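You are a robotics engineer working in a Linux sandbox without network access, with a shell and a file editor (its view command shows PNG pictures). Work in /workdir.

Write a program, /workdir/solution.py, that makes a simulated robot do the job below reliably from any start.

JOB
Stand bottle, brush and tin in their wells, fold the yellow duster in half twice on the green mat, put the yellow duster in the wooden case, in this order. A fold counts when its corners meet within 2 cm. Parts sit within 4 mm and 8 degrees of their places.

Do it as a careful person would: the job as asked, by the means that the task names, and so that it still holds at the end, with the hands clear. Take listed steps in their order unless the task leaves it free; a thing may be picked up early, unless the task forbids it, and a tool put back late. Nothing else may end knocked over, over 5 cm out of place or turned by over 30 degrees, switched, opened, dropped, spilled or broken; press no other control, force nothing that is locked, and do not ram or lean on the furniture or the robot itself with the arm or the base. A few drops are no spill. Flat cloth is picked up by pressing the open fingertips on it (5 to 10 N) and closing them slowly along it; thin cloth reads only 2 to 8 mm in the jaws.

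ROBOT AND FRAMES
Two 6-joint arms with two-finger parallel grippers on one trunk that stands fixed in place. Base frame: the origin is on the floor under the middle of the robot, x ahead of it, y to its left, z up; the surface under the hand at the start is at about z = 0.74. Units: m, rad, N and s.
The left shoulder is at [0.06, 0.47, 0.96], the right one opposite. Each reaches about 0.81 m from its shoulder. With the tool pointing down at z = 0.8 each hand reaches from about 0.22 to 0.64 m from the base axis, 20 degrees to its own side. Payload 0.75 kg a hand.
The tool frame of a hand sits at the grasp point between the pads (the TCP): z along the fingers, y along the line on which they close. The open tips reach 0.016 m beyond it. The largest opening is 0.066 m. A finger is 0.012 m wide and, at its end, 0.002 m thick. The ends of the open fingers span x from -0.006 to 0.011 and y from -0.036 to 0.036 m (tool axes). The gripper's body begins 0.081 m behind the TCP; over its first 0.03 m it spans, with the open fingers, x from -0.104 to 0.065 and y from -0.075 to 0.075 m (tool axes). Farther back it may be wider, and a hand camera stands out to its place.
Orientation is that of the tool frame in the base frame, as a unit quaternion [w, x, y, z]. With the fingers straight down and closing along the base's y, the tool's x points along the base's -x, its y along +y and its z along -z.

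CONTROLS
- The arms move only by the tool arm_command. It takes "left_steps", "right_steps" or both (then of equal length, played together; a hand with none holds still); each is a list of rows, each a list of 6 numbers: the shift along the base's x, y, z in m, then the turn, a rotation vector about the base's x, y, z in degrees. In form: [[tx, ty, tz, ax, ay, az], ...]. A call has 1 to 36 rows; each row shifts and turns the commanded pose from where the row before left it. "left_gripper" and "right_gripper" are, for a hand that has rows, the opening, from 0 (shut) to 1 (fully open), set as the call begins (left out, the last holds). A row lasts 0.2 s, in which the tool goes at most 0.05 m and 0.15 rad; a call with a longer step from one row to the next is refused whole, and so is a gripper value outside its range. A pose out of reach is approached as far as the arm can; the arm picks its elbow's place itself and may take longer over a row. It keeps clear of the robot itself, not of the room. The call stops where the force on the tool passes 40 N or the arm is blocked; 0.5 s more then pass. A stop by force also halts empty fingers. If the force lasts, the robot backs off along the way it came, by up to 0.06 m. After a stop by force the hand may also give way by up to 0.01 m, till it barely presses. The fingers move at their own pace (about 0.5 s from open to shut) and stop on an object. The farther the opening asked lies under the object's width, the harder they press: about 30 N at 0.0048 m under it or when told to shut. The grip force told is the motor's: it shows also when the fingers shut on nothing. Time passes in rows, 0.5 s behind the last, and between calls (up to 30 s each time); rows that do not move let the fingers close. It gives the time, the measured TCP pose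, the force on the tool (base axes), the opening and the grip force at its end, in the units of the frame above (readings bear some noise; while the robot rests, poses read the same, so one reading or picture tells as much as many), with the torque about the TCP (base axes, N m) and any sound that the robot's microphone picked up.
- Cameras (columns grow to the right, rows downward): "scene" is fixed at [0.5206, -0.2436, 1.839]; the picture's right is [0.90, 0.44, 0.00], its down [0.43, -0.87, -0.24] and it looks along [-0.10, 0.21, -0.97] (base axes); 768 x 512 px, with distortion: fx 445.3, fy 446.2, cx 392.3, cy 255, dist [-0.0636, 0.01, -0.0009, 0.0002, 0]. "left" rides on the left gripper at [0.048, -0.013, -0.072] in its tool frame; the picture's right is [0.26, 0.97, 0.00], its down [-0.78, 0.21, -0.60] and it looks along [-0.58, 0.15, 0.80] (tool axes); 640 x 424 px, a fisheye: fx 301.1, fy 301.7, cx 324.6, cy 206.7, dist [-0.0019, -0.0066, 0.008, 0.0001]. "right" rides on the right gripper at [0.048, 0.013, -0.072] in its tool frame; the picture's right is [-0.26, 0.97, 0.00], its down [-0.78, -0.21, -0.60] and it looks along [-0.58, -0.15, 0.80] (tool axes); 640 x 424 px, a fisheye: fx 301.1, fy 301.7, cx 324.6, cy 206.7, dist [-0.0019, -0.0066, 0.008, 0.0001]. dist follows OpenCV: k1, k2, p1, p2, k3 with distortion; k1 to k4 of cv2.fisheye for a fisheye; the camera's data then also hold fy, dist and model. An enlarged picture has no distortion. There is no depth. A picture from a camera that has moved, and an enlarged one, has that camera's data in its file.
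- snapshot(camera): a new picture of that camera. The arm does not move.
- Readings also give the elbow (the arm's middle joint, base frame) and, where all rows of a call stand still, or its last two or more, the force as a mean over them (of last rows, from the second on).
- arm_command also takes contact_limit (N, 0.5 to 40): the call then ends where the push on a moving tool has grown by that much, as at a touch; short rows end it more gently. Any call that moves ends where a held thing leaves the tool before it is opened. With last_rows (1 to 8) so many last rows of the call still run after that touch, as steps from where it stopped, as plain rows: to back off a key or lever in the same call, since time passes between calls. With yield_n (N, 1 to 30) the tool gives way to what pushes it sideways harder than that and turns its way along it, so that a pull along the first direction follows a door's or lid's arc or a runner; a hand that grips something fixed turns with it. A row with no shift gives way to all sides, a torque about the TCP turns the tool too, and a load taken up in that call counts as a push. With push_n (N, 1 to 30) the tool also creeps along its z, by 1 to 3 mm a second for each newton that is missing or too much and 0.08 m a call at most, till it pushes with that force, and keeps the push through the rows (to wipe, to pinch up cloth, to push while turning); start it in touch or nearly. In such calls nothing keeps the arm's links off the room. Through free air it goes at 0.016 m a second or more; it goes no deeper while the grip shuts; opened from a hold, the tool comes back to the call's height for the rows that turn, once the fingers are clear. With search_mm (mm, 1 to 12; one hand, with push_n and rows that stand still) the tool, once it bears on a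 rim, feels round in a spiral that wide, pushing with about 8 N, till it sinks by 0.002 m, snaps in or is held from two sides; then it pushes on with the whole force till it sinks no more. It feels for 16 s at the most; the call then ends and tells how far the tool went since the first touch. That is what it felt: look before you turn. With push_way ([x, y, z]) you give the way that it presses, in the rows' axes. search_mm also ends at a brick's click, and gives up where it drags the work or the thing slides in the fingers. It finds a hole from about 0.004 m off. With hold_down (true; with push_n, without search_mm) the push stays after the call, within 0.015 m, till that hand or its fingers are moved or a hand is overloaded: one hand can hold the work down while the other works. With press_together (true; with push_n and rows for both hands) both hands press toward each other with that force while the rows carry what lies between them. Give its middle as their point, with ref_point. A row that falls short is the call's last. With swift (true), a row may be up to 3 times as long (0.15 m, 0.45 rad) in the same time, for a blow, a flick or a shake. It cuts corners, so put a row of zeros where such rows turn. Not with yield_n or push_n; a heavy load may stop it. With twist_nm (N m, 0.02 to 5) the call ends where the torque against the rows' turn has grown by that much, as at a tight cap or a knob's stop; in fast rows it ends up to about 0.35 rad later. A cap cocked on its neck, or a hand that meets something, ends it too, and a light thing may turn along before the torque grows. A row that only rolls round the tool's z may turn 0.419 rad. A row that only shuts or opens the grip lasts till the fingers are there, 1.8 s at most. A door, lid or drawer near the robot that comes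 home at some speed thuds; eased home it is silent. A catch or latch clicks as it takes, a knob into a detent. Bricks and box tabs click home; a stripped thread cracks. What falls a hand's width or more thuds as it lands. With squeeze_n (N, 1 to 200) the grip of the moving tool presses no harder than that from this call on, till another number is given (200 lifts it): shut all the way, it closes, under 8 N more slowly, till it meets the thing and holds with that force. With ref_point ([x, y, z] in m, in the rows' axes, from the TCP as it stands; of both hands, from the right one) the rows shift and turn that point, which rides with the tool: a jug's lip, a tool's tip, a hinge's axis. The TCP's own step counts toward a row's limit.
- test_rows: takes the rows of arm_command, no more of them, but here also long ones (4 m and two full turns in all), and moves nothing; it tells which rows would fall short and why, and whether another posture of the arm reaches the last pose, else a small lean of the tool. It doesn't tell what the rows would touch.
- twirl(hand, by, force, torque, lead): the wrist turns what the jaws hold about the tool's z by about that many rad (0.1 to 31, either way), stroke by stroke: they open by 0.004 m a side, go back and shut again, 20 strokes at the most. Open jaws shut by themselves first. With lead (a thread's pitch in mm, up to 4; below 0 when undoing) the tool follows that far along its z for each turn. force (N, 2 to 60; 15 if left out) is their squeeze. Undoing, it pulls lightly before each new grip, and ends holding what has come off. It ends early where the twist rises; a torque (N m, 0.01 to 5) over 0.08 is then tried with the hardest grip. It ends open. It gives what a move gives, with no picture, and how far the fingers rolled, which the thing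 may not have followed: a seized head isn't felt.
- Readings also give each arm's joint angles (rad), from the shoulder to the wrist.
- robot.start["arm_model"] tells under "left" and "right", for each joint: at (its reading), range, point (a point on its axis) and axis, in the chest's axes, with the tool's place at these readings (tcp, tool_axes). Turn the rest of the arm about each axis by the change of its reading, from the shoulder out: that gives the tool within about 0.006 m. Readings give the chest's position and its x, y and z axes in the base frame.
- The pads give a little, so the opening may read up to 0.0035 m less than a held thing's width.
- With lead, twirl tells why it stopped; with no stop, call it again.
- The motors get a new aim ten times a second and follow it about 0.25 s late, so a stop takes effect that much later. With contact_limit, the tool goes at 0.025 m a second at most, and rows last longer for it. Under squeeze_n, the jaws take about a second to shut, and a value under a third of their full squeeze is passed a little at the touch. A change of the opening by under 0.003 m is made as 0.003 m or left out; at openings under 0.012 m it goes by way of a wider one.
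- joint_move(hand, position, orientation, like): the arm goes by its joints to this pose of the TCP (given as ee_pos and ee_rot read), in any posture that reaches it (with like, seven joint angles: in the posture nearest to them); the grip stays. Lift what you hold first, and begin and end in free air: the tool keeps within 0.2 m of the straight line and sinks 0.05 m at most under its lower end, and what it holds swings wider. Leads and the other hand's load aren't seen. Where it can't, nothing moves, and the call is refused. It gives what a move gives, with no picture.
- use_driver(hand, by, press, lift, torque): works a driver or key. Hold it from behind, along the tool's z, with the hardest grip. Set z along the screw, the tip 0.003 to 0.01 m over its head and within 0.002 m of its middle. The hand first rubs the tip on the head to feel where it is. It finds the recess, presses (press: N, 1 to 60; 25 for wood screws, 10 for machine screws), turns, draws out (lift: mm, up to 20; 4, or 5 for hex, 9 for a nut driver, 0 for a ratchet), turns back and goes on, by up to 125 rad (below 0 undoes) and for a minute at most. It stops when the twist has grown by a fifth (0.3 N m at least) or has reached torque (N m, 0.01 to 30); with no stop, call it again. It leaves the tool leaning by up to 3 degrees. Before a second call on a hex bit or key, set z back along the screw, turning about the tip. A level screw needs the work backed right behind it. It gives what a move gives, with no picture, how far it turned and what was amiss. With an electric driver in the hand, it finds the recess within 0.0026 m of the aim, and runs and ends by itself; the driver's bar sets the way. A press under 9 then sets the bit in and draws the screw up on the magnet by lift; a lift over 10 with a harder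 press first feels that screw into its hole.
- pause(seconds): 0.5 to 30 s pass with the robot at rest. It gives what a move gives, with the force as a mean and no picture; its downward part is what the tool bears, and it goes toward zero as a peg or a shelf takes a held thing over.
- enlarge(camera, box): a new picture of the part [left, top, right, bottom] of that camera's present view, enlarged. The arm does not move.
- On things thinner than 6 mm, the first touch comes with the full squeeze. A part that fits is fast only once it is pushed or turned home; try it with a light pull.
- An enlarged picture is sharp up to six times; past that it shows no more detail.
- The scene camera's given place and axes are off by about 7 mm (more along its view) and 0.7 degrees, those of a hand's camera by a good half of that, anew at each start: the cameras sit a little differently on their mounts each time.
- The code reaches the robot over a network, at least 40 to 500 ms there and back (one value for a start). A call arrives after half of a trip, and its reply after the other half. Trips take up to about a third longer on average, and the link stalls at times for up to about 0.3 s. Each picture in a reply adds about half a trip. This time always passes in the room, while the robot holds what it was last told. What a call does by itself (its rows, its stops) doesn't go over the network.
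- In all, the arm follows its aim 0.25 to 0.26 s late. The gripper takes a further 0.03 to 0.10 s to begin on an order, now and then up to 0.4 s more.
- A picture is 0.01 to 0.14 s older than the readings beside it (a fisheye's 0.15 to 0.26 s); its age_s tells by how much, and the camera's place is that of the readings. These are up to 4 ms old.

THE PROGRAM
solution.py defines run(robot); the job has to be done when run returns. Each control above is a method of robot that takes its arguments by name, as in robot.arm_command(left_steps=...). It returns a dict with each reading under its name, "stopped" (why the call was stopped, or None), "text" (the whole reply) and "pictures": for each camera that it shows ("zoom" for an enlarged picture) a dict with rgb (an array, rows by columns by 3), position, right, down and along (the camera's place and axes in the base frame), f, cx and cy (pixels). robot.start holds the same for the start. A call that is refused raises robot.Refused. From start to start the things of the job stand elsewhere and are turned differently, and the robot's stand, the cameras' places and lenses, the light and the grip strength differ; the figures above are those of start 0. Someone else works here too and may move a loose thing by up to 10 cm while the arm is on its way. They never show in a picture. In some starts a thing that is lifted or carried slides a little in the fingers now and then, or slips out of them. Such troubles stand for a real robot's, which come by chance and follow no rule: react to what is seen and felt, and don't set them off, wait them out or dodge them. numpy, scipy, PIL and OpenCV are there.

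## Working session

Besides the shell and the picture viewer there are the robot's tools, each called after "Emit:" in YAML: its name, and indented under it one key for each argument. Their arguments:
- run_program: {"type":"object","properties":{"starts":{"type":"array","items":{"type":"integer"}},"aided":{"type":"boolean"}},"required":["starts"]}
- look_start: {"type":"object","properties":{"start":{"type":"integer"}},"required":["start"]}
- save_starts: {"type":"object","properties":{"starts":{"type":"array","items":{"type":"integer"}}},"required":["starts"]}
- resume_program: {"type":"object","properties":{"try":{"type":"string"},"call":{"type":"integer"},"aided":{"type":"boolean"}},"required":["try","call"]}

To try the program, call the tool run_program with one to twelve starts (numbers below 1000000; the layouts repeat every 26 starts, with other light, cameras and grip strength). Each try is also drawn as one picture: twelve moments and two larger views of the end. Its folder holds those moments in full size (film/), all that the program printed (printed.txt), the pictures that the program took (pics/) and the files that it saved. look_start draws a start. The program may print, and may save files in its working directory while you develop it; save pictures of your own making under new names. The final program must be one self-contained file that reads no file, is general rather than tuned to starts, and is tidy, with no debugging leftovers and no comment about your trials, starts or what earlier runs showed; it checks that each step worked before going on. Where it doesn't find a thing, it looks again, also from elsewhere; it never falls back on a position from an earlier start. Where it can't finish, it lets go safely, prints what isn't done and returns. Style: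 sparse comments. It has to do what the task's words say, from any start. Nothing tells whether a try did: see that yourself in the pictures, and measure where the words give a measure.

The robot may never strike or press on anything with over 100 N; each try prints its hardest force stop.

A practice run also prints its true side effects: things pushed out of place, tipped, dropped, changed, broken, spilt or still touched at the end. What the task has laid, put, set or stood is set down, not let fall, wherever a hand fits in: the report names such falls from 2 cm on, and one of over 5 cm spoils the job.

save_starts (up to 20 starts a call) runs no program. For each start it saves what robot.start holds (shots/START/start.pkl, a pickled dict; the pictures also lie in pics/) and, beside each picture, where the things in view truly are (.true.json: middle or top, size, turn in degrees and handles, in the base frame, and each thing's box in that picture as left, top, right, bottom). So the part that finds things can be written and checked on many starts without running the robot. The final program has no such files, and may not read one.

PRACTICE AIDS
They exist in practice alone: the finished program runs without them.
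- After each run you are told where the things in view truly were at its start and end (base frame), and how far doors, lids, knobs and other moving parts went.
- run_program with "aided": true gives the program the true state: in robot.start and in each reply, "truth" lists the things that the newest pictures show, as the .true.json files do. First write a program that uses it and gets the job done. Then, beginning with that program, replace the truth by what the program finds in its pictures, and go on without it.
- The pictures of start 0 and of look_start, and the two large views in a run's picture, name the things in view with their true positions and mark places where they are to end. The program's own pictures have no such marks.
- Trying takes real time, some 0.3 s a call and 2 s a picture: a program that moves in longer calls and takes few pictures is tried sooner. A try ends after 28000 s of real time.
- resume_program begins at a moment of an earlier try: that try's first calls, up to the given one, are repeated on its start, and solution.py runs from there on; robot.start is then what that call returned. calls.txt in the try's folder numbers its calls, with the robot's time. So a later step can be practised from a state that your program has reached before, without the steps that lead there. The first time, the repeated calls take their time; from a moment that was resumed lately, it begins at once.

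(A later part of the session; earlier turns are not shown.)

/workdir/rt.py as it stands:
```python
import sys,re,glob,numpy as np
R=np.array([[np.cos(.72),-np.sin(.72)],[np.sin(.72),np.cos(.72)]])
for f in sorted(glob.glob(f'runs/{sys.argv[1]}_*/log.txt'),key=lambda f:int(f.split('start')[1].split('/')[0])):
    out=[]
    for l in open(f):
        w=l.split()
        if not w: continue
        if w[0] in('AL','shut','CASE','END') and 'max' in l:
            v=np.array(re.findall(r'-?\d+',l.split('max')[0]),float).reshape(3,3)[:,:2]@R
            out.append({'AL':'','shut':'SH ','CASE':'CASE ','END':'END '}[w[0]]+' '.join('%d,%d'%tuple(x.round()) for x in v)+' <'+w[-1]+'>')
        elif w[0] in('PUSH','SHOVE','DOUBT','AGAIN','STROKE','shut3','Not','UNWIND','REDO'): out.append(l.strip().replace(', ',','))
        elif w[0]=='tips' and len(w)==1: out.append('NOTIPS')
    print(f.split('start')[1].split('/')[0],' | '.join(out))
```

```bash
cd /workdir && cat src/f_cloth.py
```

```text
# ---------------------------------------------------------------- the duster

EIGHTH = np.pi / 4
DIAGONAL, SIDEWAYS = flat(0.72), flat(0.72 + np.pi / 2)


def clear_of_table(pose, gap=0.012):
    return pose + UP * max(0.0, TABLE + gap - (pose @ HAND_BODY)[:, 2].min())


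def opened(mask, size):
    return cv2.morphologyEx(mask.astype(np.uint8), cv2.MORPH_OPEN, np.ones((size, size))) > 0


def grown(mask, size):
    return cv2.dilate(mask.astype(np.uint8), cv2.getStructuringElement(cv2.MORPH_ELLIPSE, (size, size))) > 0


def largest(mask):
    labels = cv2.connectedComponents(mask.astype(np.uint8))[1]
    return mask & (labels == np.bincount(labels.ravel(), labels.ravel() > 0).argmax())


def astride(arm, point, yaw, tilt):
    """The pose nearest to that heading and tilt with both open fingertips on the mat around the point, or None."""
    options = [(abs(more) + 4 * abs(turn), turn, tilt + more) for turn in np.linspace(-0.3, 0.3, 7)
               for more in np.arange(-0.6, 0.8, 0.04) if tilt + more < 0.8]
    for _, turn, tilt in sorted(options):
        pose = on_tips(point, tool_axes(yaw + turn, tilt), FULL_OPEN)
        if slack(inverse(arm.side, pose)) > 0.09 and room([pose], HAND_BODY, []) > 0.008:
            return pose
    return None


class Outline:
    """The duster's outline around a point, and which parts of it are truly its edge."""

    def __init__(self, pic, middle, half, on_mat=True):
        view = TopView(pic, middle - half, middle + half, TABLE + 0.002, 0.001)
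        red, warm, light = sample(tones(cv2.GaussianBlur(pic.rgb, (0, 0), 1)), view.pixels).transpose(2, 0, 1)
        open_view = view.seen & (sample(pic.hidden, view.pixels) == 0)
        green = open_view & (red < -0.08) & (warm > -0.05) & (light > 3.7)
        if green.sum() < 200:
            raise Trouble("the mat is not in sight")
        red, warm, light = (t - np.median(t[green]) for t in (red, warm, light))
        lit = view.seen & (light + (2 * red + warm) / 3 > np.where(open_view, -0.6, 0.1))
        not_mat = lit & (red > 0.06) & (red + warm + 0.6 * light.clip(0) > 0.3)
        yellow = opened(not_mat & (warm > 1.2 * red - 0.2), 3)
        cloth = opened(yellow | (not_mat & (light > 0.3) & grown(yellow, 13)), 3)
        cloth |= ~grown(~grown(cloth, 15), 15) & (red > 0.06)
        labels = cv2.connectedComponents(cloth.astype(np.uint8))[1]
        worth = np.bincount(labels.ravel(), (warm.clip(0.05, 0.5) * cloth).ravel())
        if worth.max() < 20:
            raise Trouble("the duster is not in sight")
        self.pic = pic  #dev
        self.view, self.mask = view, (labels == worth.argmax()).astype(np.uint8)
        self.area = self.mask.sum() * view.cell ** 2
        rim = max(cv2.findContours(self.mask, cv2.RETR_EXTERNAL, cv2.CHAIN_APPROX_NONE)[0], key=len)[:, 0]
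        mat = view.seen & (red < 0.1) & (np.abs(warm) < 0.25) & (light > np.where(open_view, -1.0, -0.5))
        other = opened(~mat & ~cloth & (on_mat | ~open_view), 3) | ~view.seen
        other[[0, -1]] = other[:, [0, -1]] = True
        self.sure = ~grown(other, 7)[rim[:, 1], rim[:, 0]]
        self.points = np.c_[view.low + rim[:, ::-1] * view.cell, np.full(len(rim), TABLE)]

    def box(self, yaw):
        """The heading nearest to yaw of the outline's sides, and its corners from the near left, anticlockwise."""
        yaw += wrap(np.radians(cv2.minAreaRect(self.points[:, :2].astype(np.float32))[2]) - yaw, np.pi / 2)
        return yaw, np.array([self.points[(self.points @ flat(yaw + k * EIGHTH)).argmax()] for k in (3, -3, -1, 1)])

    def corner(self, near, out, reach=0.035, tucked=False):
        """The corner that points out. Where its tip is tucked under, the place of that tip."""
        offsets, across = self.points - near, np.cross(UP, out)
        ahead = np.where(norm(offsets) < reach, offsets @ out, -1)
        i = ahead.argmax()
        if not self.sure[i] or norm(offsets[i]) > reach - 0.003:
            return None
        sides = (self.points[(ahead > ahead[i] - 0.005) & (norm(offsets - offsets[i]) < 0.04)] - self.points[i]) @ across
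        self.blunt = np.ptp(sides) / 2 - 0.005
        if self.blunt < 0.005 or not tucked:
            return self.points[i] + out * 0.001
        return self.points[i] + across * (sides.min() + sides.max()) / 2 - out * self.blunt * 0.7

    def square(self, near, ways, span=(0.015, 0.1), reach=0.03):
        """Where two edges meet that run from about near along the two ways, and how far they are turned."""
        points = self.points[self.sure]
        corner, turn = near, 0.0
        for width in (reach, 0.012, 0.006, 0.004):
            a, b = (rot_z(turn) @ way for way in ways)
            rows, gaps = [], []
            for k, (along, across) in enumerate([(a, b), (b, a)]):
                run, off = (points - corner) @ along, (points - corner) @ across
                on = (run > span[0]) & (run < span[1]) & (np.abs(off) < width)
                if on.sum() < 12:
                    return None, 0.0
                on &= np.abs(off - np.median(off[on])) < 0.008
                lever = run[on] * (np.cross(UP, along) @ across)
                rows.append(np.c_[np.tile(np.eye(2)[k], (on.sum(), 1)), lever])
                gaps.append(off[on])
            x = np.linalg.lstsq(np.vstack(rows + [[0, 0, 0.05]]), np.concatenate(gaps + [[0]]), rcond=None)[0]
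            corner, turn = corner + x[0] * b + x[1] * a, turn + x[2]
        return corner, turn

    def edge(self, near, out, half=0.01, reach=0.04):
        """How far beyond near the edge that faces out lies."""
        offsets = self.points[self.sure] - near
        on = (np.abs(offsets @ np.cross(UP, out)) < half) & (np.abs(offsets @ out) < reach)
        return np.median(offsets[on] @ out) if on.sum() > 5 else None

    def hem(self, out):
        """The outward heading, near out, of the longest straight piece of the edge, and a point on it."""
        points, options = self.points[self.sure], []
        for yaw in out + np.radians(np.arange(-35, 36)):
            ahead = points @ flat(yaw)
            on = ahead > ahead.max(initial=-1) - 0.006
            options.append((on.sum(), yaw, points[on]))
        count, yaw, points = max(options, key=lambda option: option[0])
        return (yaw, points.mean(0)) if count > 60 else None

    def covered(self, point, radius):
        """The share of a disc that the duster covers."""
        return self.mask[norm(self.view.points[..., :2] - point[:2]) < radius].mean()


def stacked_tips(pic, corner):
    """The top layer's tip and the two outermost tips of the stack, in the frame of its open corner, or None."""
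    grid = np.mgrid[-190:90, -190:90, 0:1][..., 0].transpose(1, 2, 0) * 0.0005
    pixels = pic.project(corner @ grid)
    red, warm, light = tones(sample(pic.rgb, pixels)).transpose(2, 0, 1)
    seen = pic.holds(pixels) & (sample(pic.hidden, pixels) == 0) & (light > 2.8)
    if seen.mean() < 0.4:
        return None
    yellow = cv2.GaussianBlur(warm - red.clip(0), (0, 0), 1)
    low, high = np.percentile(yellow[seen], [25, 85])
    cloth = largest(opened(seen & (yellow > (low + high) / 2), 3))
    inner = ~grown(~cloth, 7)
    if high - low < 0.15 or inner.mean() < 0.1:
        return None

    def blurred(across, along):
        sums = [cv2.GaussianBlur(np.float32(image * inner), (0, 0), across, sigmaY=along) for image in (light, 1)]
        return sums[0] / (sums[1] + 1e-6)

    lines = np.maximum(abs(blurred(1.5, 5) - blurred(3.5, 5)), abs(blurred(5, 1.5) - blurred(5, 3.5)))
    marks = seen & ~cloth | inner & (lines > max(4.5 * np.median(lines[inner]), 0.004))
    wedge = cv2.fillPoly(np.zeros((111, 111), np.float32), [np.int32([[110, 110], [0, 85], [85, 0]])], 1)
    top = cloth & (cv2.filter2D(np.float32(marks), -1, wedge, anchor=(110, 110), borderType=cv2.BORDER_CONSTANT) < 6)
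    stacked_tips.dbg = sample(pic.rgb, pixels), marks, top  #dev
    sharp = cloth & ~grown(~seen, 21) & (cv2.GaussianBlur(np.float32(cloth), (0, 0), 4) < 0.45)
    if not (top.any() and sharp.any()):
        return None
    return np.array([grid[mask][(grid[mask] @ flat(way)).argmax()] for mask, way in ((top, 1.15), (sharp, 0.2), (sharp, 1.37))])


class Duster:
    DEPTH, SLACK = 0.022, 0.02
    HEM, YAW = np.array([0.402, 0.103, TABLE]), -0.95

    def __init__(self, rig):
        self.rig, self.depth, self.width = rig, {}, None
        self.V = START  #dev

    def overview(self, middle, half):
        self.rig.park()
        return Outline(self.rig.look(corners_of(middle, [half, half, 0])), middle, half)

    def find(self):
        """The heading and the corners of the open duster."""
        for i, pic in enumerate(self.rig.lookouts(self.rig.right)):
            try:
                outline = Outline(pic, np.array([0.55, -0.15, TABLE]), 0.45)
                outline = outline if i else self.overview(outline.points.mean(0), 0.24)
            except Trouble:
                continue
            yaw, corners = outline.box(0)
            sides = norm(corners - np.roll(corners, 1, 0))
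            print('duster', i, '%.3f' % outline.area, mm(np.r_[sides[:3]]))  #dev
            if sides.min() > 0.2 and outline.area > 0.85 * sides[0] * sides[1]:
                return yaw, corners
        raise Trouble("the duster is not seen lying open")

    def outline(self, arm, near, half=0.12, on_mat=True):
        try:
            self.pic = arm.look(); self.o = Outline(self.pic, near, half, on_mat); return self.o  #dev
            return Outline(arm.look(), near, half, on_mat)
        except Trouble:
            return None

    def find_corner(self, arm, near, out, reach=0.035, tucked=False, on_mat=True):
        outline = self.outline(arm, near, on_mat=on_mat)
        return outline and outline.corner(near, out, reach, tucked)

    def drag(self, corner, out, by):
        """Draw the open duster along with the fingertips pressed on a corner."""
        rig, arm = self.rig, self.rig.right
        pose = arm.reach(corner - out * 0.04 + UP * 0.001, tool_axes(heading(out) - np.pi / 2))
        rig.travel({arm: pose + UP * 0.06}, grips={arm: 0})
        rig.land({arm: pose}, {arm: 0.0015})
        rig.nudge({arm: out * by}, int(by / 0.006) + 1)
        rig.lift([arm], 0.06)

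    def scoop(self, goals):
        """Press the open fingers on the mat on both sides of a corner, and close them on it."""
        rig = self.rig
        rig.land(goals, {rig.left: 0.004, rig.right: 0.0028}, {arm: FULL_OPEN for arm in goals})
        for _ in range(4):
            widths = {arm: arm.width for arm in goals}
            rig.nudge({arm: np.zeros(3) for arm in goals}, 7, 0, grips={arm: 0 for arm in goals}, squeeze_n=30)
            if all(arm.width < 0.003 or width - arm.width < 0.001 for arm, width in widths.items()):
                break
        for arm in goals:
            arm.resync()
        print('scoop', ['%.0f:%.1f' % ((a.tip[2] - TABLE) * 1e3, a.width * 1e3) for a in goals])  #dev

    def around(self, arm, corner, inward, tilt, depth=DEPTH):
        pose = astride(arm, corner + flat(inward) * depth, inward, tilt)
        if pose is None:
            raise Trouble("a corner of the duster is out of reach")
        print('astride %.2f %.2f' % (wrap(heading(-pose.R[:, 0]) - inward), np.arcsin(-pose.R[2, 0])))  #dev
        return pose

    def holding(self, arm, corner, yaw, back=0.0):
        """The pose of a hand that holds its corner of the hem, with the duster lying toward yaw."""
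        inward = yaw - arm.sign * EIGHTH
        return arm.reach(corner + flat(inward) * self.depth[arm], tool_axes(inward, 0.14 - back))

    def hem_ends(self, middle, yaw, width):
        return {arm: middle + flat(yaw + np.pi / 2) * arm.sign * width / 2 for arm in self.rig.arms}

    def carry_hem(self, route, step=0.03, back=0.0, **options):
        routes = {arm: [self.holding(arm, self.hem_ends(middle, yaw, self.width - self.SLACK)[arm], yaw, back)
                        for middle, yaw in route] for arm in self.rig.arms}
        if self.rig.move(routes, step, holding=True, **options) or min(arm.width for arm in routes) < 0.0003:
            raise Trouble("the duster slipped out of a hand")

    def take_hem(self, corners, yaw):
        rig = self.rig
        corners = dict(zip(rig.arms, corners))
        self.depth = {arm: self.DEPTH for arm in corners}
        rig.travel({arm: self.holding(arm, k, yaw) + UP * 0.045 for arm, k in corners.items()},
                   grips={arm: FULL_OPEN for arm in corners}, rest=1)
        todo, self.width = rig.arms, None
        for leeway in (0.0095, 0.013, 0.02):
            for arm in todo:
                seen = self.find_corner(arm, corners[arm], -flat(yaw - arm.sign * EIGHTH), 0.07, on_mat=False)
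                if seen is None:
                    keep(self.pic, 'nocorner')  #dev
                    raise Trouble("a corner of the duster is not where it was seen")
                corners[arm] = seen
            self.width = self.width or norm(corners[rig.left] - corners[rig.right])
            self.scoop({arm: self.around(arm, corners[arm], yaw - arm.sign * EIGHTH, 0.14) for arm in todo})
            offsets = {arm: (arm.tip - k) @ rot_z(yaw - arm.sign * EIGHTH) for arm, k in corners.items()}
            print('at', [mm(o)[:2] for o in offsets.values()])  #dev
            todo = [arm for arm in todo if not 0.0005 < arm.width < 0.008 or abs(offsets[arm][1]) > leeway]
            if not todo:
                self.depth = {arm: offset[0] for arm, offset in offsets.items()}
                return corners[rig.left], corners[rig.right]
            rig.lift(todo, 0.045, grips={arm: FULL_OPEN for arm in todo}, rest=1)
        raise Trouble("the duster's corners could not be picked up")

    def lower_corners(self, middle, yaw):
        """The corners of the half that lies on the mat, if it lies smooth."""
        rig = self.rig
        self.carry_hem([(middle + flat(yaw) * 0.05 + UP * 0.07, yaw)], 0.015, back=0.3, rest=1)
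        outline = self.outline(rig.right, middle, 0.22)
        line = outline and outline.hem(yaw + np.pi)
        if line:
            yaw = line[0] - np.pi
            middle = middle + flat(yaw) * ((line[1] - middle) @ flat(yaw))
        below = {}
        for ahead, aside in [(0.028, 0), (0.022, -0.015), (0.022, 0.015), (0.045, 0)]:
            self.carry_hem([(middle + rot_z(yaw) @ [ahead, aside, 0.05], yaw)], 0.015, back=0.3, rest=1)
            for arm, near in self.hem_ends(middle, yaw, self.width).items():
                if below.get(arm) is None:
                    below[arm] = self.find_corner(arm, near, -flat(yaw - arm.sign * EIGHTH), 0.06, True)
                    keep(self.pic, f'below{arm.side[0]}'); print('blunt %.0f' % (getattr(self.o, 'blunt', 0) * 1e3))  #dev
            if all(k is not None for k in below.values()):
                width = norm(below[rig.left] - below[rig.right])
                print('below', ahead, aside, round(np.degrees(yaw)), round((width - self.width) * 1e3))  #dev
< truncated lines 281-338 >
...self, arm, corner, inward):
        """Lift both layers at a corner of the folded duster. Returns where the corner lay."""
        rig = self.rig
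        for attempt in range(4):
            rig.travel({arm: arm.reach(corner + inward * 0.018, tool_axes(heading(inward), 0.2)) + UP * 0.05},
                       grips={arm: FULL_OPEN}, rest=1)
            corner = self.find_corner(arm, corner, -inward)
            if corner is None:
                raise Trouble("a corner of the duster is not where it was seen")
            keep(self.pic, f'before2{attempt}')  #dev
            pose = self.around(arm, corner, heading(inward), 0.75 - 0.15 * attempt, 0.019)
            arm.follow([pose + UP * 0.04])
            self.scoop({arm: pose})
            print('dep', mm(arm.tip - corner, heading(inward))[:2])  #dev
            arm.follow([pose + UP * 0.012], 0.008, free=False)
            arm.follow([pose + inward * 0.005 + UP * 0.03], 0.008, rest=1)
            outline = self.outline(arm, corner)
            keep(self.pic, f'up2{attempt}', corner=corner); print('up2 %.2f' % (outline.covered(corner + inward * 0.014, 0.008) if outline else -1))  #dev
            if arm.width > 0.0005 and (outline is None or outline.covered(corner + inward * 0.014, 0.008) < 0.5):
                return corner
            arm.follow([pose + inward * 0.008 + UP * 0.006], 0.008)
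            arm.grip(0.02, 4)
            arm.follow([arm.aim + UP * 0.02, arm.aim + UP * 0.05], 0.01)
        raise Trouble("the two layers of the duster could not be picked up together")

    def from_above(self, near, *ways):
        try:
            outline = Outline(self.rig.look(corners_of(near, [0.1, 0.1, 0])), near, 0.1)
        except Trouble:
            return None
        return outline.square(near, ways, (0.015, 0.07))[0]

    def second_fold(self, corner, target):
        rig, arm, watcher = self.rig, self.rig.left, self.rig.right
        s = unit(target - corner)
        v = np.cross(s, UP)
        rig.travel({arm: arm.reach(target + (v - s) * 0.03 + UP * 0.08, tool_axes(heading(v - s), 0.1))},
                   grips={arm: FULL_OPEN}, rest=1)
        outline = self.outline(arm, target, 0.14)
        seen = outline and outline.square(target, (-s, v))[0]
        target = target if seen is None else seen
        keep(self.pic, 'tgt', target=target, s=s, v=v); print('G', seen is not None)  #dev
        rig.travel({arm: arm.reach(corner + unit(s + v) * 0.018, tool_axes(heading(s + v), 0.2)) + UP * 0.05})
        before = self.from_above(target, -s, v)
        corner = self.take_layers(arm, corner, unit(s + v))
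        after = self.from_above(target, -s, v)
        print('shift', None if before is None or after is None else mm(after - before, heading(s))[:2])  #dev
        shift = v * -0.006 - s * 0.012 if before is None or after is None else after - before
        target = target + shift
        s = unit(target - corner)
        v = np.cross(s, UP)
        out = unit(s - v)
        route = self.peel_route(arm, corner + unit(s + v) * 0.02 + UP * 0.012, (corner + target) / 2,
                                target - s * 0.055 + v * 0.038 + UP * 0.035, s, v, 0.8)
        end = target - s * (0.012 - 1.13 * shift @ s) + v * (0.024 - 1.7 * shift @ s) + UP * 0.03
        arm.follow(route, 0.015)
        arm.follow([clear_of_table(on_tips(end, route[-1].R), 0.006)], 0.005, rest=1)
        if arm.width < 0.0003:
            raise Trouble("the duster slipped out of the hand")
        at = arm.aim
        arm.grip(0.024, 6)
        arm.follow([at + out * 0.03 + UP * 0.003, at + out * 0.045 + UP * 0.025, at + out * 0.05 + UP * 0.07], 0.008)
        self.smooth(target + v * 0.004, out)
        self.pat(arm, target + v * 0.004, out)
        self.square_on_mat(Pose(target + UP * 0.004, rot_z(heading(s))))
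        return target + (v - s) * 0.065, heading(s)

    def smooth(self, corner, out):
        """One fingertip pins the layers while the other strokes their tips outward."""
        rig, arm = self.rig, self.rig.left
        pin = corner - out * 0.055
        pose = self.clamp(pin + UP * 0.004, -out, 0.013, -0.09)
        rig.travel({arm: pose + UP * 0.06}, grips={arm: 0.013})
        rig.land({arm: pose}, {arm: 0.002})
        pin = arm.tip - out * arm.width / 2
        for opening in np.linspace(0.013, 0.064, 7)[1:]:
            ahead = (pin - arm.tip) @ out + opening / 2
            rig.nudge({arm: out * np.clip(ahead, 0, 0.008) + UP * 0.0004}, 1, 0, grips={arm: opening})
        print('pin', mm(arm.tip - out * arm.width / 2 - pin, heading(out)), arm.reading('force'))  #dev
        rig.lift([arm], 0.06)

    def pat(self, arm, corner, out):
        """Press the turned-up tips down."""
        axes = tool_axes(heading(-out))
        self.rig.travel({arm: arm.reach(corner - out * 0.03 + UP * 0.07, axes)}, grips={arm: 0})
        for inside in (0.028, 0.014):
            pose = arm.reach(corner - out * inside, axes)
            arm.follow([pose + UP * 0.03, pose - UP * 0.001], 0.008, rest=1)
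            arm.follow([pose + UP * 0.03], 0.01, free=False)
        arm.follow([arm.aim + UP * 0.05])

    def folded(self, middle, yaw, size):
        """The outline, its heading and its corners, where the duster has about the size that the fold should leave."""
        outline = self.overview(middle, max(size) / 2 + 0.07)
        yaw, corners = outline.box(yaw)
        seen = np.ptp(outline.points @ rot_z(yaw), axis=0)[:2]
        print('size', mm(np.r_[seen - size, 0])[:2])  #dev
        if np.abs(seen - size).max() > 0.055:
            raise Trouble("a fold of the duster did not hold")
        return outline, yaw, corners

    def fold(self):
        """Fold the duster twice. Returns the middle of the last fold's edge, and the way from there across the duster."""
        rig = self.rig
        for attempts_left in range(4, -1, -1):
            yaw, corners = self.find()
            short = norm((corners[0] - SHOULDER[rig.left.side])[:2]) - 0.65
            if short > 0.012 and attempts_left:
                self.drag(corners[0], unit(corners[0] - corners[2]), short + 0.01)
                continue
            size = np.ptp(corners @ rot_z(yaw), axis=0)[:2] / [2, 1]
            try:
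                _, yaw, corners = self.folded(*self.first_fold(corners, yaw), size)
                break
            except Trouble as trouble:
                print('AGAIN', trouble)  #dev
                if not attempts_left:
                    raise trouble
                rig.let_go()
        outline, yaw, corners = self.folded(*self.second_fold(corners[1], corners[0]), size[::-1] / [2, 1])
        gaps(rig, 'MAT', yaw, ALL); keep(outline.pic, 'mat', true=getattr(rig, 'true', 0))  #dev
        edge = (corners[0] + corners[1]) / 2
        return edge - flat(yaw) * (outline.edge(edge, -flat(yaw), 0.02) or 0), flat(yaw)

    def clamp(self, point, inward, width=0.0, lean=0.17, roll=np.pi / 2):
        """The left hand's pose across an edge, with its inner fingertip at the point (the outer one for a width below 0)."""
        R = rot(np.cross(inward, UP) * lean)
        return self.rig.left.reach(point - R @ inward * width / 2, R @ tool_axes(heading(inward) + roll))

    def take_stack(self, edge, inward):
        """The inner fingertip stays on the layers while the outer one sweeps their folded edge up against it."""
        rig, arm = self.rig, self.rig.left
        roll = wrap(heading(inward) - heading(edge - inward * 0.04 - SHOULDER[arm.side])) + np.pi / 2
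        inward = rot_z(-max(0, roll - 2.72)) @ inward
        for depth in self.depths:
            width = depth + 0.013
            rig.travel({arm: self.clamp(edge + inward * 0.01 + UP * 0.05, inward, width)}, grips={arm: width}, rest=1)
            outline = self.outline(arm, edge)
            edge = edge - inward * ((outline and outline.edge(edge, -inward, 0.02)) or 0)
            point = edge + inward * depth
            openings = [*np.linspace(width, 0.008, int(width / 0.006) + 1), 0.0]
            poses = [self.clamp(point + UP * self.thick, inward, w, self.thick / max(w, self.thick / 0.36)) for w in openings]
            rig.land({arm: poses[0]}, {arm: 0.0025})
            for opening, before, pose in zip(openings[1:], poses, poses[1:]):
                gap = before.gap(pose)
                ahead = (point - arm.tip) @ inward - max(opening, 0.004) / 2 + 0.001
                gap[:3] += inward * (np.clip(ahead, 0, 0.008) - gap[:3] @ inward)
                rig.nudge({arm: gap}, 2, 1, grips={arm: opening})
                print('sweep %.0f %.0f z%.1f in%.0f l%.2f F%.0f' % (opening * 1e3, arm.width * 1e3, (arm.tip[2] - TABLE) * 1e3, (arm.tip - edge) @ inward * 1e3, -arm.pose.R[:, 2] @ inward, arm.reading('force')[2]))  #dev
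            rig.nudge({arm: np.zeros(3)}, 2, 0)
            arm.resync()
            print('shut3 %.1f' % (arm.width * 1e3))  #dev
            if arm.width > 0.0012:
                return point, heading(inward)
            rig.lift([arm], 0.05, grips={arm: width})
        raise Trouble("the folded duster could not be picked up")

    def stow(self, edge, inward, case):
        """Draw the duster by its folded edge over the wall into the case."""
        rig, arm, aside = self.rig, self.rig.left, 0.008
        trail = np.arctan2(-aside, 0.06)
        start, yaw = self.take_stack(edge + np.cross(UP, inward) * aside, inward)
        G(rig, 'shut', heading(inward))  #dev
        end, way = case @ [aside - 0.046, 0.064, 0], flat(case.yaw + np.pi / 2 + trail)
        behind = start + flat(heading(inward) + trail) * 0.08
        skew, route = yaw - heading(inward) - trail, []
        guides = np.array([start, start + (start - behind) * 1.2, end - way * 0.36, end - way * 0.23])
        for t in np.linspace(0, 1, 25)[1:]:
            route.append(([(1 - t) ** 3, 3 * t * (1 - t) ** 2, 3 * t * t * (1 - t), t ** 3] @ guides, 0.012))
        profile = [0, 0.012, 0.035, 0.18, 0.22], [0.016, 0.03, 0.04, 0.04, 0.012]
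        if self.high: profile = [0, 0.012, 0.04, 0.08, 0.12, 0.17, 0.22], [0.016, 0.04, 0.08, 0.11, 0.125, 0.11, 0.05]  #dev
        route += [(end - way * back, np.interp(back, *profile)) for back in np.arange(0.22, -0.001, -0.01)]
        poses = []
        for point, high in route:
            behind = point + unit(behind - point) * 0.08
            poses.append(self.clamp(point + UP * high, flat(heading(behind - point) + skew), 0, 0.25))
        arm.follow(poses[:4], 0.015, free=False, holding=True)
        arm.follow(poses[4:], 0.015, holding=True, rest=1)
        if arm.width < 0.0005:
            raise Trouble("the folded duster slipped out of the hand")
        arm.grip(0.018, 5)
        arm.follow([arm.aim + UP * 0.02, arm.aim + UP * 0.09], 0.01)
        return self.square_in_case(case @ Pose([0.02, -0.065, FLOOR + 0.004], rot_z(-np.pi / 2)))

    def slide_tips(self, pose, by, press, opening, back=0.0):
        rig, arm = self.rig, self.rig.left
        rig.travel({arm: pose + UP * 0.05}, grips={arm: opening})
        rig.land({arm: pose}, {arm: press})
        goal = pose.p + by
        for _ in range(3):
            left = (goal - arm.pose.p) * [1, 1, 0]
            if norm(left) > 0.002:
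                rig.nudge({arm: left}, int(norm(left) / 0.004) + 1)
        print('slid', mm(arm.pose.p - goal, heading(by)))  #dev
        rig.lift([arm], 0.045, grips={arm: opening + back})

    def shove(self, corner, tip, axis, by):
        """Push the layers that stick out back by their edge, with the flat of one finger."""
        out, along = np.eye(3)[axis], np.eye(3)[1 - axis]
        point, inward = corner @ (tip + out * 0.009 - along * 0.032 - UP * 0.004), -corner.R @ out
        print('SHOVE', 'hem open'.split()[axis], round(by * 1e3))  #dev
        self.slide_tips(self.clamp(point, inward, -0.058, 0.27), inward * (0.009 + 0.65 * by), 0.002, 0.058, 0.008)

    def see_tips(self, corner):
        rig, arm = self.rig, self.rig.left
        rig.travel({arm: arm.reach(corner @ [-0.03, -0.03, 0.06], tool_axes(corner.yaw - 3 * EIGHTH, -0.25))},
                   grips={arm: FULL_OPEN}, rest=1)
        pic = arm.look()
        tips = stacked_tips(pic, corner)
        rig.where = corner.p; gaps(rig, 'AL', corner.yaw, ALL); self.n = getattr(self, 'n', 0) + 1; keep(pic, f'al{self.n}', true=getattr(rig, 'true', 0), corner=(corner.p, corner.R))  #dev
        print('tips', *([] if tips is None else [mm(t)[:2] for t in tips]))  #dev
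        return tips

    def square_on_mat(self, corner):
        """Bring the upper tips over the lowest one, which lies at the corner."""
        pulls = 2
        for _ in range(4):
            tips = self.see_tips(corner)
            if tips is None:
                continue
            (ahead, _, _), (_, low, high) = tips @ DIAGONAL, tips @ SIDEWAYS
            doubtful = tips[0][0] < -0.02 and tips[0][1] > tips[2][1] - 0.006
            if -0.03 < ahead < -0.008 and pulls and not doubtful:
                by, pulls = -tips[0] * min(1.3, 0.02 / norm(tips[0])), pulls - 1
                print('PUSH', mm(by, 0.72)[:2])  #dev
                pose = self.rig.left.reach(corner @ (tips[0] - DIAGONAL * 0.04), tool_axes(corner.yaw - 3 * EIGHTH))
                self.slide_tips(pose, corner.R @ by, 0.0012, 0)
            elif low < -0.009 and -low > high - 0.003:
                self.shove(corner, tips[1], 0, min(-low - 0.002, 0.025))
            elif high > 0.006:
                self.shove(corner, tips[2], 1, min(high + 0.001, 0.025))
            else:
                return

    def square_in_case(self, corner):
        """Push back the layers that have swung out on the way. Returns how far the tips are seen to lie apart."""
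        spread = np.inf
        for shoves_left in (2, 1, 0):
            tips = self.see_tips(corner)
            if tips is not None:
                spread, swing = norm(tips[2] - tips[1]), (tips[2] - tips[1]) @ SIDEWAYS
                if swing < 0.01 or not shoves_left:
                    break
                self.shove(corner, tips[2], 1, min(swing - 0.002, 0.03))
        return spread


def duster_in(case, pic):
    """The duster's points in the case's frame, if it lies inside the walls."""
    view = TopView(pic, case.p - 0.2, case.p + 0.2, TABLE + FLOOR + 0.004, 0.001)
    red, warm, _ = sample(tones(cv2.GaussianBlur(pic.rgb, (0, 0), 1)), view.pixels).transpose(2, 0, 1)
    points = case.inv() @ view.points
    yellow = opened(view.seen & (sample(pic.hidden, view.pixels) == 0) & (warm > 1.2 * red + 0.1) & (red > 0), 3)
    cloth = points[largest(yellow & (points[..., 0] < INSERT_X))]
    if len(cloth) < 4000:
        return None
    low, high = np.percentile(cloth[:, :2], [1, 99], axis=0)
    print('in case', len(cloth), mm(np.r_[low, 0])[:2], mm(np.r_[high, 0])[:2]); keep(pic, 'case', case=(case.p, case.R))  #dev
    if (high - low).min() < 0.06 or (np.maximum(-low, high) > CASE_HALF + 0.01).any():
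        return None
    return cloth
```

```bash
cd /workdir && python3 rt.py 135 | sed 's/.*shut3/shut3/' ; grep -h slid runs/135_*/log.txt | tr '\n' ' '; sed -n 281,338p src/f_cloth.py
```

```text
shut3 2.9 | SH -1,-2 -5,-9 -9,-10 <13/14> | -1,1 -7,-5 -12,-6 <13/15>
shut3 2.9 | SH 3,7 5,-6 1,-2 <12/13> | 3,5 0,1 -2,15 <15/16> | SHOVE open 13 | 3,7 0,1 -1,16 <16/17> | SHOVE open 9 | 3,7 1,2 0,16 <16/18>
shut3 2.4 | SH 0,-6 -3,-11 -2,-6 <11/12> | 0,1 -1,1 -2,7 <7/10>
shut3 2.4 | SH 5,5 2,-1 -11,9 <16/17> | 5,10 3,12 -11,33 <36/37> | SHOVE open 30 | 5,7 3,9 -10,30 <32/33> | SHOVE open 21 | 6,7 3,8 -9,29 <31/33>
shut3 2.9 | SH -1,-3 4,-2 6,7 <12/13> | -4,0 -4,3 1,11 <13/13> | SHOVE open 9 | -4,-2 -4,2 2,11 <15/15> | SHOVE open 9 | -3,-2 -4,0 3,11 <15/15>
shut3 2.1 | SH 3,-10 1,3 3,3 <14/14> | 1,0 2,14 0,20 <20/21> | SHOVE open 19 | 2,-1 1,14 0,20 <21/21> | SHOVE open 19 | 3,0 1,14 1,19 <19/20>
shut3 3.0 | SH -2,3 -3,-3 -4,-2 <6/9> | 2,5 0,6 -2,10 <10/13> | SHOVE open 8 | 1,4 -1,5 -3,10 <11/13> | SHOVE open 8 | 2,5 0,6 -3,10 <11/13>
shut3 2.2 | SH -1,0 1,-3 -3,-3 <4/6> | 1,0 2,2 -2,14 <14/15> | SHOVE open 13 | 1,0 2,2 -2,15 <15/16> | SHOVE open 14 | 1,0 2,2 -2,15 <15/16>
shut3 2.2 | SH 7,8 5,1 -7,5 <14/17> | 9,6 5,5 -7,22 <23/26>
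shut3 4.7 | SH 4,9 -11,-2 -13,3 <18/18> | 5,16 -14,16 -13,20 <24/25> | SHOVE open 13 | 3,16 -14,15 -14,19 <24/25> | SHOVE open 14 | 3,14 -14,14 -14,18 <22/23>
shut3 5.0 | SH 0,4 -4,-10 -4,-10 <14/16> | -3,9 -10,1 -4,6 <11/11>
shut3 8.5 | SH 5,2 8,-9 -2,-4 <12/15> | 4,6 2,4 -3,10 <10/13>
slid [-1, -2, 0] slid [-1, -1, -1] slid [0, -1, 0] slid [0, -1, 0] slid [0, 2, 1] slid [0, 2, 1] slid [0, 2, 1] slid [-1, 0, 0] slid [1, 0, 0] slid [-4, 0, 1] slid [0, 0, 1] slid [-2, 0, 1] slid [-1, 0, 1] slid [-2, 0, 1] slid [0, 1, 1] slid [-1, -1, 0] slid [0, 2, -1] slid [0, 2, 1] slid [-1, 2, 1] slid [-1, 0, 0] slid [1, 0, 0] slid [1, 2, 1] slid [1, 2, 1] slid [-1, -1, -1] slid [-2, -2, -3] slid [1, 0, 0] slid [-1, 0, 0] slid [-1, 0, 1] slid [0, 1, 2] slid [0, 2, -2] slid [0, 3, 0] slid [0, 2, 1] slid [0, 2, -3] slid [-2, 5, 0] slid [-2, 5, 0] slid [-2, 4, 0] slid [-1, 1, -1] slid [0, 1, -1] slid [16, 5, -1] slid [0, 0, -1] slid [0, 2, 1] slid [0, 1, 1] slid [-2, -2, -3] slid [-2, -2, -3] slid [-1, -1, -3] slid [0, -2, -3] slid [-3, -1, 2] slid [3, 2, 2] slid [0, 2, 0] slid [-1, 1, 2] slid [1, 2, -2] slid [0, 2, 0] slid [1, 0, -2] slid [-1, 4, 0] slid [0, 0, 0] slid [0, 0, 0]                 return below if -0.03 < width - self.width < 0.012 else None
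        print('below?')  #dev
        return None

    def first_fold(self, corners, yaw):
        """Hang the duster from its near corners, lay its lower half down, and bring the held corners back over it."""
        rig = self.rig
        drop = norm(corners[2:].mean(0) - corners[:2].mean(0)) - 1.5 * self.DEPTH
        a, b = self.take_hem(corners[:2], yaw)
        middle = (a + b) / 2
        hem, u, hang = self.HEM, flat(self.YAW), UP * (drop + 0.035)
        self.carry_hem([(middle + UP * 0.025, yaw)], 0.008, free=False)
        self.carry_hem([(middle + drop * (0.25 * flat(yaw) + 0.6 * UP), yaw),
                        ((middle + hem) / 2 + drop * 0.15 * flat(yaw) + hang, (yaw + self.YAW) / 2)])
        for _ in range(4):
            self.carry_hem([(hem - u * 0.08 + hang, self.YAW)], rest=5)
            route = [(-0.06, drop + 0.005), (-0.03, drop - 0.012), (0.01, drop - 0.022), (0.09, drop - 0.05),
                     (0.135, 0.11), (0.135, 0.09)]
            self.carry_hem([(hem + u * ahead + UP * high, self.YAW) for ahead, high in route], 0.02)
            below = self.lower_corners(hem + u * 0.04, self.YAW)
            if below:
                break
            self.carry_hem([(hem + u * 0.08 + UP * 0.12, self.YAW), (hem + u * 0.06 + hang, self.YAW)])
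        else:
            raise Trouble("the duster would not lie smooth")
        middle, across = (below[rig.left] + below[rig.right]) / 2, unit(below[rig.left] - below[rig.right])
        yaw = heading(across) - np.pi / 2
        goals = {rig.left: below[rig.left] - across * 0.001 + flat(yaw) * 0.002,
                 rig.right: below[rig.right] - across * 0.006 - flat(yaw) * 0.001}
        self.carry_hem([(middle + flat(yaw) * 0.01 + UP * 0.035, yaw), (middle + UP * 0.018, yaw)], 0.012)
        rig.settle({arm: self.holding(arm, k + UP * 0.014, yaw) for arm, k in goals.items()})
        rig.move({arm: [self.holding(arm, k + UP * 0.006, yaw)] for arm, k in goals.items()}, 0.006)
        print('off', [mm(a.pose.p - self.holding(a, k + UP * 0.006, yaw).p, yaw) for a, k in goals.items()])  #dev
        rig.play({arm: [arm.q] * 4 for arm in goals}, grips={arm: 0.034 for arm in goals})
        rig.move({arm: [arm.aim - flat(yaw - arm.sign * EIGHTH) * 0.004 + UP * 0.02, arm.aim + UP * 0.06] for arm in goals},
                 0.01, False)
        rig.play({arm: [arm.q] * 3 for arm in goals}, grips={arm: FULL_OPEN for arm in goals})
        gaps(rig, 'e1', yaw, [(0, 3), (1, 2)])  #dev
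        return middle + flat(yaw) * drop / 4, yaw

    def peel_route(self, arm, start, pivot, end, s, v, tilt, n=12):
        """The held corner swings about the pivot on a circle that leans toward the spine, turning over as it goes."""
        first, last = Pose(start, arm.aim.R), Pose(start, tool_axes(heading(s - v), -tilt))
        side = v * np.cos(0.58) + UP * np.sin(0.58)
        angles = [np.arctan2((p - pivot) @ v, (pivot - p) @ s) for p in (start, end)]

        def circle(t):
            angle = np.interp(t, [0, 1], angles)
            return pivot + 0.107 * (side * np.sin(angle) - s * np.cos(angle))

        route = []
        for t in np.linspace(0, 1, n + 1)[1:]:
            point = circle(t) + (start - circle(0)) * max(0, 1 - 3 * t) + (end - circle(1)) * max(0, 3 * t - 2)
            point = point + s * 0.025 * np.sin(min(2 * t, 1) * np.pi)
            route.append(clear_of_table(arm.reach(point, first.toward(last, min(1, 1.15 * t)).R)))
        return route

    def take_layers(self, arm, corner, inward):
```

```bash
cd /workdir && cat src/h_job.py; cat x4.py; cat mk.sh; ls; wc -l src/*
```

```text
# ---------------------------------------------------------------- the job

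PARKING = Pose([0.4, 0.52, TABLE])


def job(rig, todo):
    """Does the steps, and strikes each from the list when it is done."""
    bench = Bench(rig, Survey(rig, find_case(rig)).run())
    bench.see_case()
    home = bench.case
    bench.locate(bench.parts)
    bench.bring(bench.working_place(), 0.02)
    for part in bench.parts:
        bench.handle(part)
        todo.pop(0)

    bench.bring(PARKING, 0.02)
    duster = Duster(rig)
    edge, inward = duster.fold()
    todo.pop(0)
    spread = duster.stow(edge, inward, bench.case)
    cloth = duster_in(bench.case, bench.look_into(bench.case))
    if cloth is not None:
        low, high = np.percentile(cloth[:, :2], [1, 99], axis=0)
        bench.cloth = Solid(Pose(np.r_[(low + high) / 2, 0]), (high - low) / 2, 0.02)

    bench.bring(home, 0.015)
    print('HOME', mm(bench.case.p - home.p)[:2], '%.1f' % np.degrees(bench.case.yaw - home.yaw)); rig.where = home.p; gaps(rig, 'END', home.yaw - np.pi / 2, ALL)  #dev
    todo.pop()
    rig.park()
    if duster_in(bench.case, rig.look(bench.case @ corners_of([0, 0, 0.015], [0.2, 0.17, 0.015]))) is None:
        raise Trouble("the duster is not seen inside the case")
    todo.pop()
    if spread > 0.02:
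        todo.append("make the folded duster's corners meet within 2 cm")
        raise Trouble("the duster's layers would not slide together")


def run(robot):
    rig = Rig(robot)
    todo = [f"stand the {part.name} in its well" for part in all_parts()]
    todo += ["fold the duster twice", "put the duster in the case", "bring the case back to its place"]
    try:
        job(rig, todo)
    except (Trouble, robot.Refused) as trouble:
        rig.let_go()
        rig.park()
        print(f"Stopped: {trouble}. Not done: {'; '.join(todo)}.")
def G(rig, tag, yaw, name=None):
    rig.where = rig.left.tip * [1, 1, 0] + UP * TABLE
    gaps(rig, tag, yaw, ALL)
def run(robot):
    rig,b=cloth_ready(robot); d=Duster(rig); b.see_case(); d.high=START in (2,7,13,28)
    d.depths=(.022,.024,.02); d.thick=.005
    edge, inward = d.fold(); d.stow(edge, inward, b.case)
#!/bin/bash
cd /workdir; cat src/[a-y]_*.py dev.py "$@" tail.py > solution.py; python3 -m py_compile solution.py
__pycache__
base.py
cache
cache.sh
counter
crop.py
cz.py
dev.py
e27.py
e28.py
e29.py
e30.py
e31.py
e32.py
e33.py
e34.py
e35.py
e36.py
e37.py
e38.py
e39.py
e40.py
e41.py
e42.py
e43.py
e43b.py
e44.py
e45.py
e46.py
e47.py
e48.py
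ed.py
f2.py
film.py
kin.py
layouts.pkl
lg.py
lib0.py
lint.py
mk.sh
mont.py
mp.py
old
p1.py
p2.py
p3.py
pics
pin.py
q1.py
r1.py
r2.py
rg.py
rs.py
rt.py
runs
shots
show.py
solution.py
sp.py
src
st.py
start0
t1.py
t10.py
t11.py
t12.py
t13.py
t14.py
t15.py
t16.py
t17.py
t18.py
t19.py
t2.py
t20.py
t21.py
t22.py
t23.py
t24.py
t3.py
t4.py
t5.py
t6.py
t7.py
t8.py
t9.py
tail.py
v
v1.py
v2.py
v3.py
v4.py
v5.py
x1.py
x2.py
x3.py
x4.py
xp.py
zm.sh
   177 src/a_geom.py
   289 src/b_arm.py
   305 src/c_fit.py
   167 src/d_survey.py
   202 src/e_parts.py
   598 src/f_cloth.py
   437 src/g_wells.py
    50 src/h_job.py
  2225 total
```

```bash
cd /workdir && cat dev.py tail.py; cat rt.py; cat rs.py | head -40; tail -30 runs/135_start14/calls.txt | cut -c1-160; tail -12 runs/135_start14/log.txt
```

```text
import os, builtins
def print(*a,**k):
    if '/runs/' in os.getcwd():
        with open('log.txt','a') as f: builtins.print(*a,file=f)
    else: builtins.print(*a,**k)
START=int(os.getcwd().split('start')[-1]) if '/runs/' in os.getcwd() else 0
np.set_printoptions(precision=3,suppress=True,linewidth=200)
import pickle, json
def dump(tag,arm,goal=None):
    r=arm.pose; s=''
    if goal is not None: g=goal.gap(r); s=f'err {np.round(g[:3]*1e3,1)} {np.round(np.degrees(g[3:]),1)}'
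    print(tag,arm.side[0],'t',arm.rig.state['t'],r.p.round(4),s,'F',arm.reading('force'),'w',arm.width,arm.rig.state['stopped'] or '')
def thing(r,name,key='centre'):
    return next((t for t in r['truth'] if t['name']==name and key in t),None)
def cube(c,r):
    return np.array(c)+np.array([[a,b,d] for a in(-1,1) for b in(-1,1) for d in(-1,1)])*r
def load(path):
    p=json.load(open(path+'.json')); p['rgb']=cv2.imread(path+'.png')[...,::-1].copy(); return Picture(p)
def save_state(rig,case,name='state.pkl',**more):
    o=rig.overview
    pickle.dump(dict(arms=[(a.offsets,a.mount_error,a.mount.p,a.mount.R) for a in rig.arms],case=(case.p,case.R),view=(o.pose.p,o.pose.R),start=rig.robot.start,**more),open(name,'wb'))
def restore(robot,path):
    d=pickle.load(open(path,'rb')); now=robot.start; robot.start=d['start']; rig=Rig(robot); robot.start=now
    rig.state=robot.pause(seconds=.5)
    for a,(o,m,p,R) in zip(rig.arms,d['arms']):
        a.offsets,a.mount_error,a.mount=o,m,Pose(p,R); a.resync()
    rig.overview.pose=Pose(*d['view'])
    return rig,Pose(*d['case']),d
def surveyed(robot):
    rig=Rig(robot); rig.park(); f=f'/workdir/cache/{START}.pkl'
    if os.path.exists(f):
        d=pickle.load(open(f,'rb'))
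        for a,(o,m,p,R) in zip(rig.arms,d['arms']):
            a.q=a.q+o-a.offsets; a.offsets,a.mount_error=o,m
        rig.overview.pose=Pose(*d['view']); return rig,Pose(*d['case'])
    sv=Survey(rig,find_case(rig)); sv.run(); save_state(rig,sv.case); return rig,sv.case
def true_corners(rig):
    if 'truth' not in rig.robot.start: rig.true=np.zeros((4,3)); return rig.true
    t=thing(rig.robot.enlarge(camera='scene',box=rig.overview.box(cube(getattr(rig,'where',[.42,.05,TABLE]),[.25,.35,0]))),'yellow duster'); rig.true=np.array(t['own_corners']) if t and 'own_corners' in t else np.zeros((4,3)); return rig.true
def mm(v,yaw=0): return (np.asarray(v)@rot_z(yaw)*1e3).round().astype(int).tolist()
def gaps(rig,tag,yaw,pairs):
    if 'truth' not in rig.robot.start: return
    k=true_corners(rig); d=k[:,None]-k; open('marks.txt','a').write(f'{tag.split()[0]}:{rig.robot.n} '); print(tag,[mm(k[i]-k[j],yaw) for i,j in pairs],*(['max %.0f/%.0f'%(norm(d[...,:2]).max()*1e3,norm(d).max()*1e3)] if len(pairs)>2 else []))
def keep(pic,name,**more):
    pickle.dump(dict(pic=pic.__dict__|dict(rgb=pic.rgb,pose=(pic.pose.p,pic.pose.R),told=None,tool=(pic.tool.p,pic.tool.R) if getattr(pic,'tool',None) else None),**more),open(name+'.pkl','wb'))
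def fetch(path):
    d=pickle.load(open(path,'rb')); p=Picture.__new__(Picture); p.__dict__.update(d['pic']); p.pose=p.told=Pose(*p.pose); p.tool=p.tool and Pose(*p.tool); return p,d
NAMES=dict(bottle='fluid bottle',brush='record brush',tin='putty tin',case='wooden case')
def tcase(r):
    t=thing(r,'wooden case','top')
    if t: R=rot_z(np.radians(t['yaw']+90)); return Pose(np.array(t['top'])+R@[.029,0,-.005],R)
def tpose(t,name):
    return Pose(np.array(t['centre'])-UP*t['size'][2]/2,rot_z(np.radians(t['yaw']+90*(name=='case'))))
def check(b,part):
    if 'truth' not in b.rig.robot.start: return ''
    r=b.rig.robot.snapshot(camera='left')
    t,c=thing(r,NAMES[part.name]),tcase(r)
    return 'T%s/%d'%(mm((c@part.well).p-tpose(t,part.name).p),t['tilt']) if t and c else 'T?'
ALL=[(0,3),(1,3),(2,3)]
def cloth_ready(robot):
    rig,case=surveyed(robot); b=Bench(rig,case); b.parts=[]; b.see_case=lambda guess=None: b.set_case(guess or b.case)
    b.slide(Pose([.40,.52,TABLE])); del b.see_case
    return rig,b

_run=run
class Counting:
    def __init__(s,r): s.__dict__.update(r=r,n=0)
    def __setattr__(s,k,v): setattr(s.r,k,v)
    def __getattr__(s,k):
        f=getattr(s.r,k)
        if k in ('start','Refused'): return f
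        def g(*a,**kw): s.__dict__['n']+=1; return f(*a,**kw)
        return g
def run(robot):
    import traceback
    try: _run(Counting(robot))
    except Exception as e: print('EXC',repr(e),[(f.name,f.lineno) for f in traceback.extract_tb(e.__traceback__)[-3:]])
import sys,re,glob,numpy as np
R=np.array([[np.cos(.72),-np.sin(.72)],[np.sin(.72),np.cos(.72)]])
for f in sorted(glob.glob(f'runs/{sys.argv[1]}_*/log.txt'),key=lambda f:int(f.split('start')[1].split('/')[0])):
    out=[]
    for l in open(f):
        w=l.split()
        if not w: continue
        if w[0] in('AL','shut','CASE','END') and 'max' in l:
            v=np.array(re.findall(r'-?\d+',l.split('max')[0]),float).reshape(3,3)[:,:2]@R
            out.append({'AL':'','shut':'SH ','CASE':'CASE ','END':'END '}[w[0]]+' '.join('%d,%d'%tuple(x.round()) for x in v)+' <'+w[-1]+'>')
        elif w[0] in('PUSH','SHOVE','DOUBT','AGAIN','STROKE','shut3','Not','UNWIND','REDO'): out.append(l.strip().replace(', ',','))
        elif w[0]=='tips' and len(w)==1: out.append('NOTIPS')
    print(f.split('start')[1].split('/')[0],' | '.join(out))
def resumed(robot):
    d=pickle.load(open(f'/workdir/cache/{START}.pkl','rb')); now=robot.start; robot.start=d['start']; rig=Rig(robot); robot.start=now
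    rig.state=robot.pause(seconds=.5)
    for a,(o,m,p,R) in zip(rig.arms,d['arms']):
        a.offsets,a.mount_error,a.mount=o,m,Pose(p,R); a.resync()
    rig.overview.pose=Pose(*d['view']); return rig
def aim_at(arm,eye,target,roll=0):
    along=unit(target-eye); best=None
    for r in np.linspace(-np.pi,np.pi,25):
        right=unit(np.cross(along,UP)); R=np.array([right,np.cross(along,right),along]).T@rot_z(r)
        P=Pose(eye,R)@arm.camera.inv(); sc=min(slack(inverse(arm.side,P)),.2)-.05*abs(r)+min(0,(P@hand_points(.066))[:,2].min()-TABLE-.03)*20
        if best is None or sc>best[0]: best=sc,P
    return best[1]
def variant():
    f='/workdir/counter'; n=int(open(f).read()); open(f,'w').write(str(n+1)); return n
163 293.4 s arm_command
164 295.4 s arm_command
165 298.0 s arm_command
166 303.4 s arm_command
167 303.7 s snapshot
168 304.2 s enlarge
169 311.3 s arm_command
170 312.5 s arm_command
171 314.3 s arm_command
172 315.9 s arm_command
173 317.3 s arm_command
174 319.5 s arm_command
175 321.1 s arm_command
176 322.4 s arm_command
177 323.6 s arm_command
178 330.8 s arm_command
179 331.1 s snapshot
180 331.6 s enlarge
181 338.7 s arm_command
182 339.9 s arm_command
183 341.7 s arm_command
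184 343.4 s arm_command
185 344.7 s arm_command
186 346.9 s arm_command
187 348.5 s arm_command
188 349.9 s arm_command
189 351.1 s arm_command
190 358.3 s arm_command
191 358.6 s snapshot
192 359.1 s enlarge
AL [[1, 1, 5], [-8, 12, 6], [-13, 15, 7]] max 20/21
tips [-16, 10] [0, -5] [-16, 10]
SHOVE open 19
land ['7.4>7.1 F17']
slid [-2, 0, 1]
AL [[2, 1, 5], [-8, 11, 6], [-13, 15, 7]] max 21/21
tips [-17, 9] [-1, -5] [-17, 9]
SHOVE open 19
land ['7.2>7.1 F14']
slid [0, 1, 1]
AL [[2, 2, 5], [-8, 11, 6], [-12, 15, 7]] max 19/20
tips [-16, 8] [-1, -6] [-16, 8]
```

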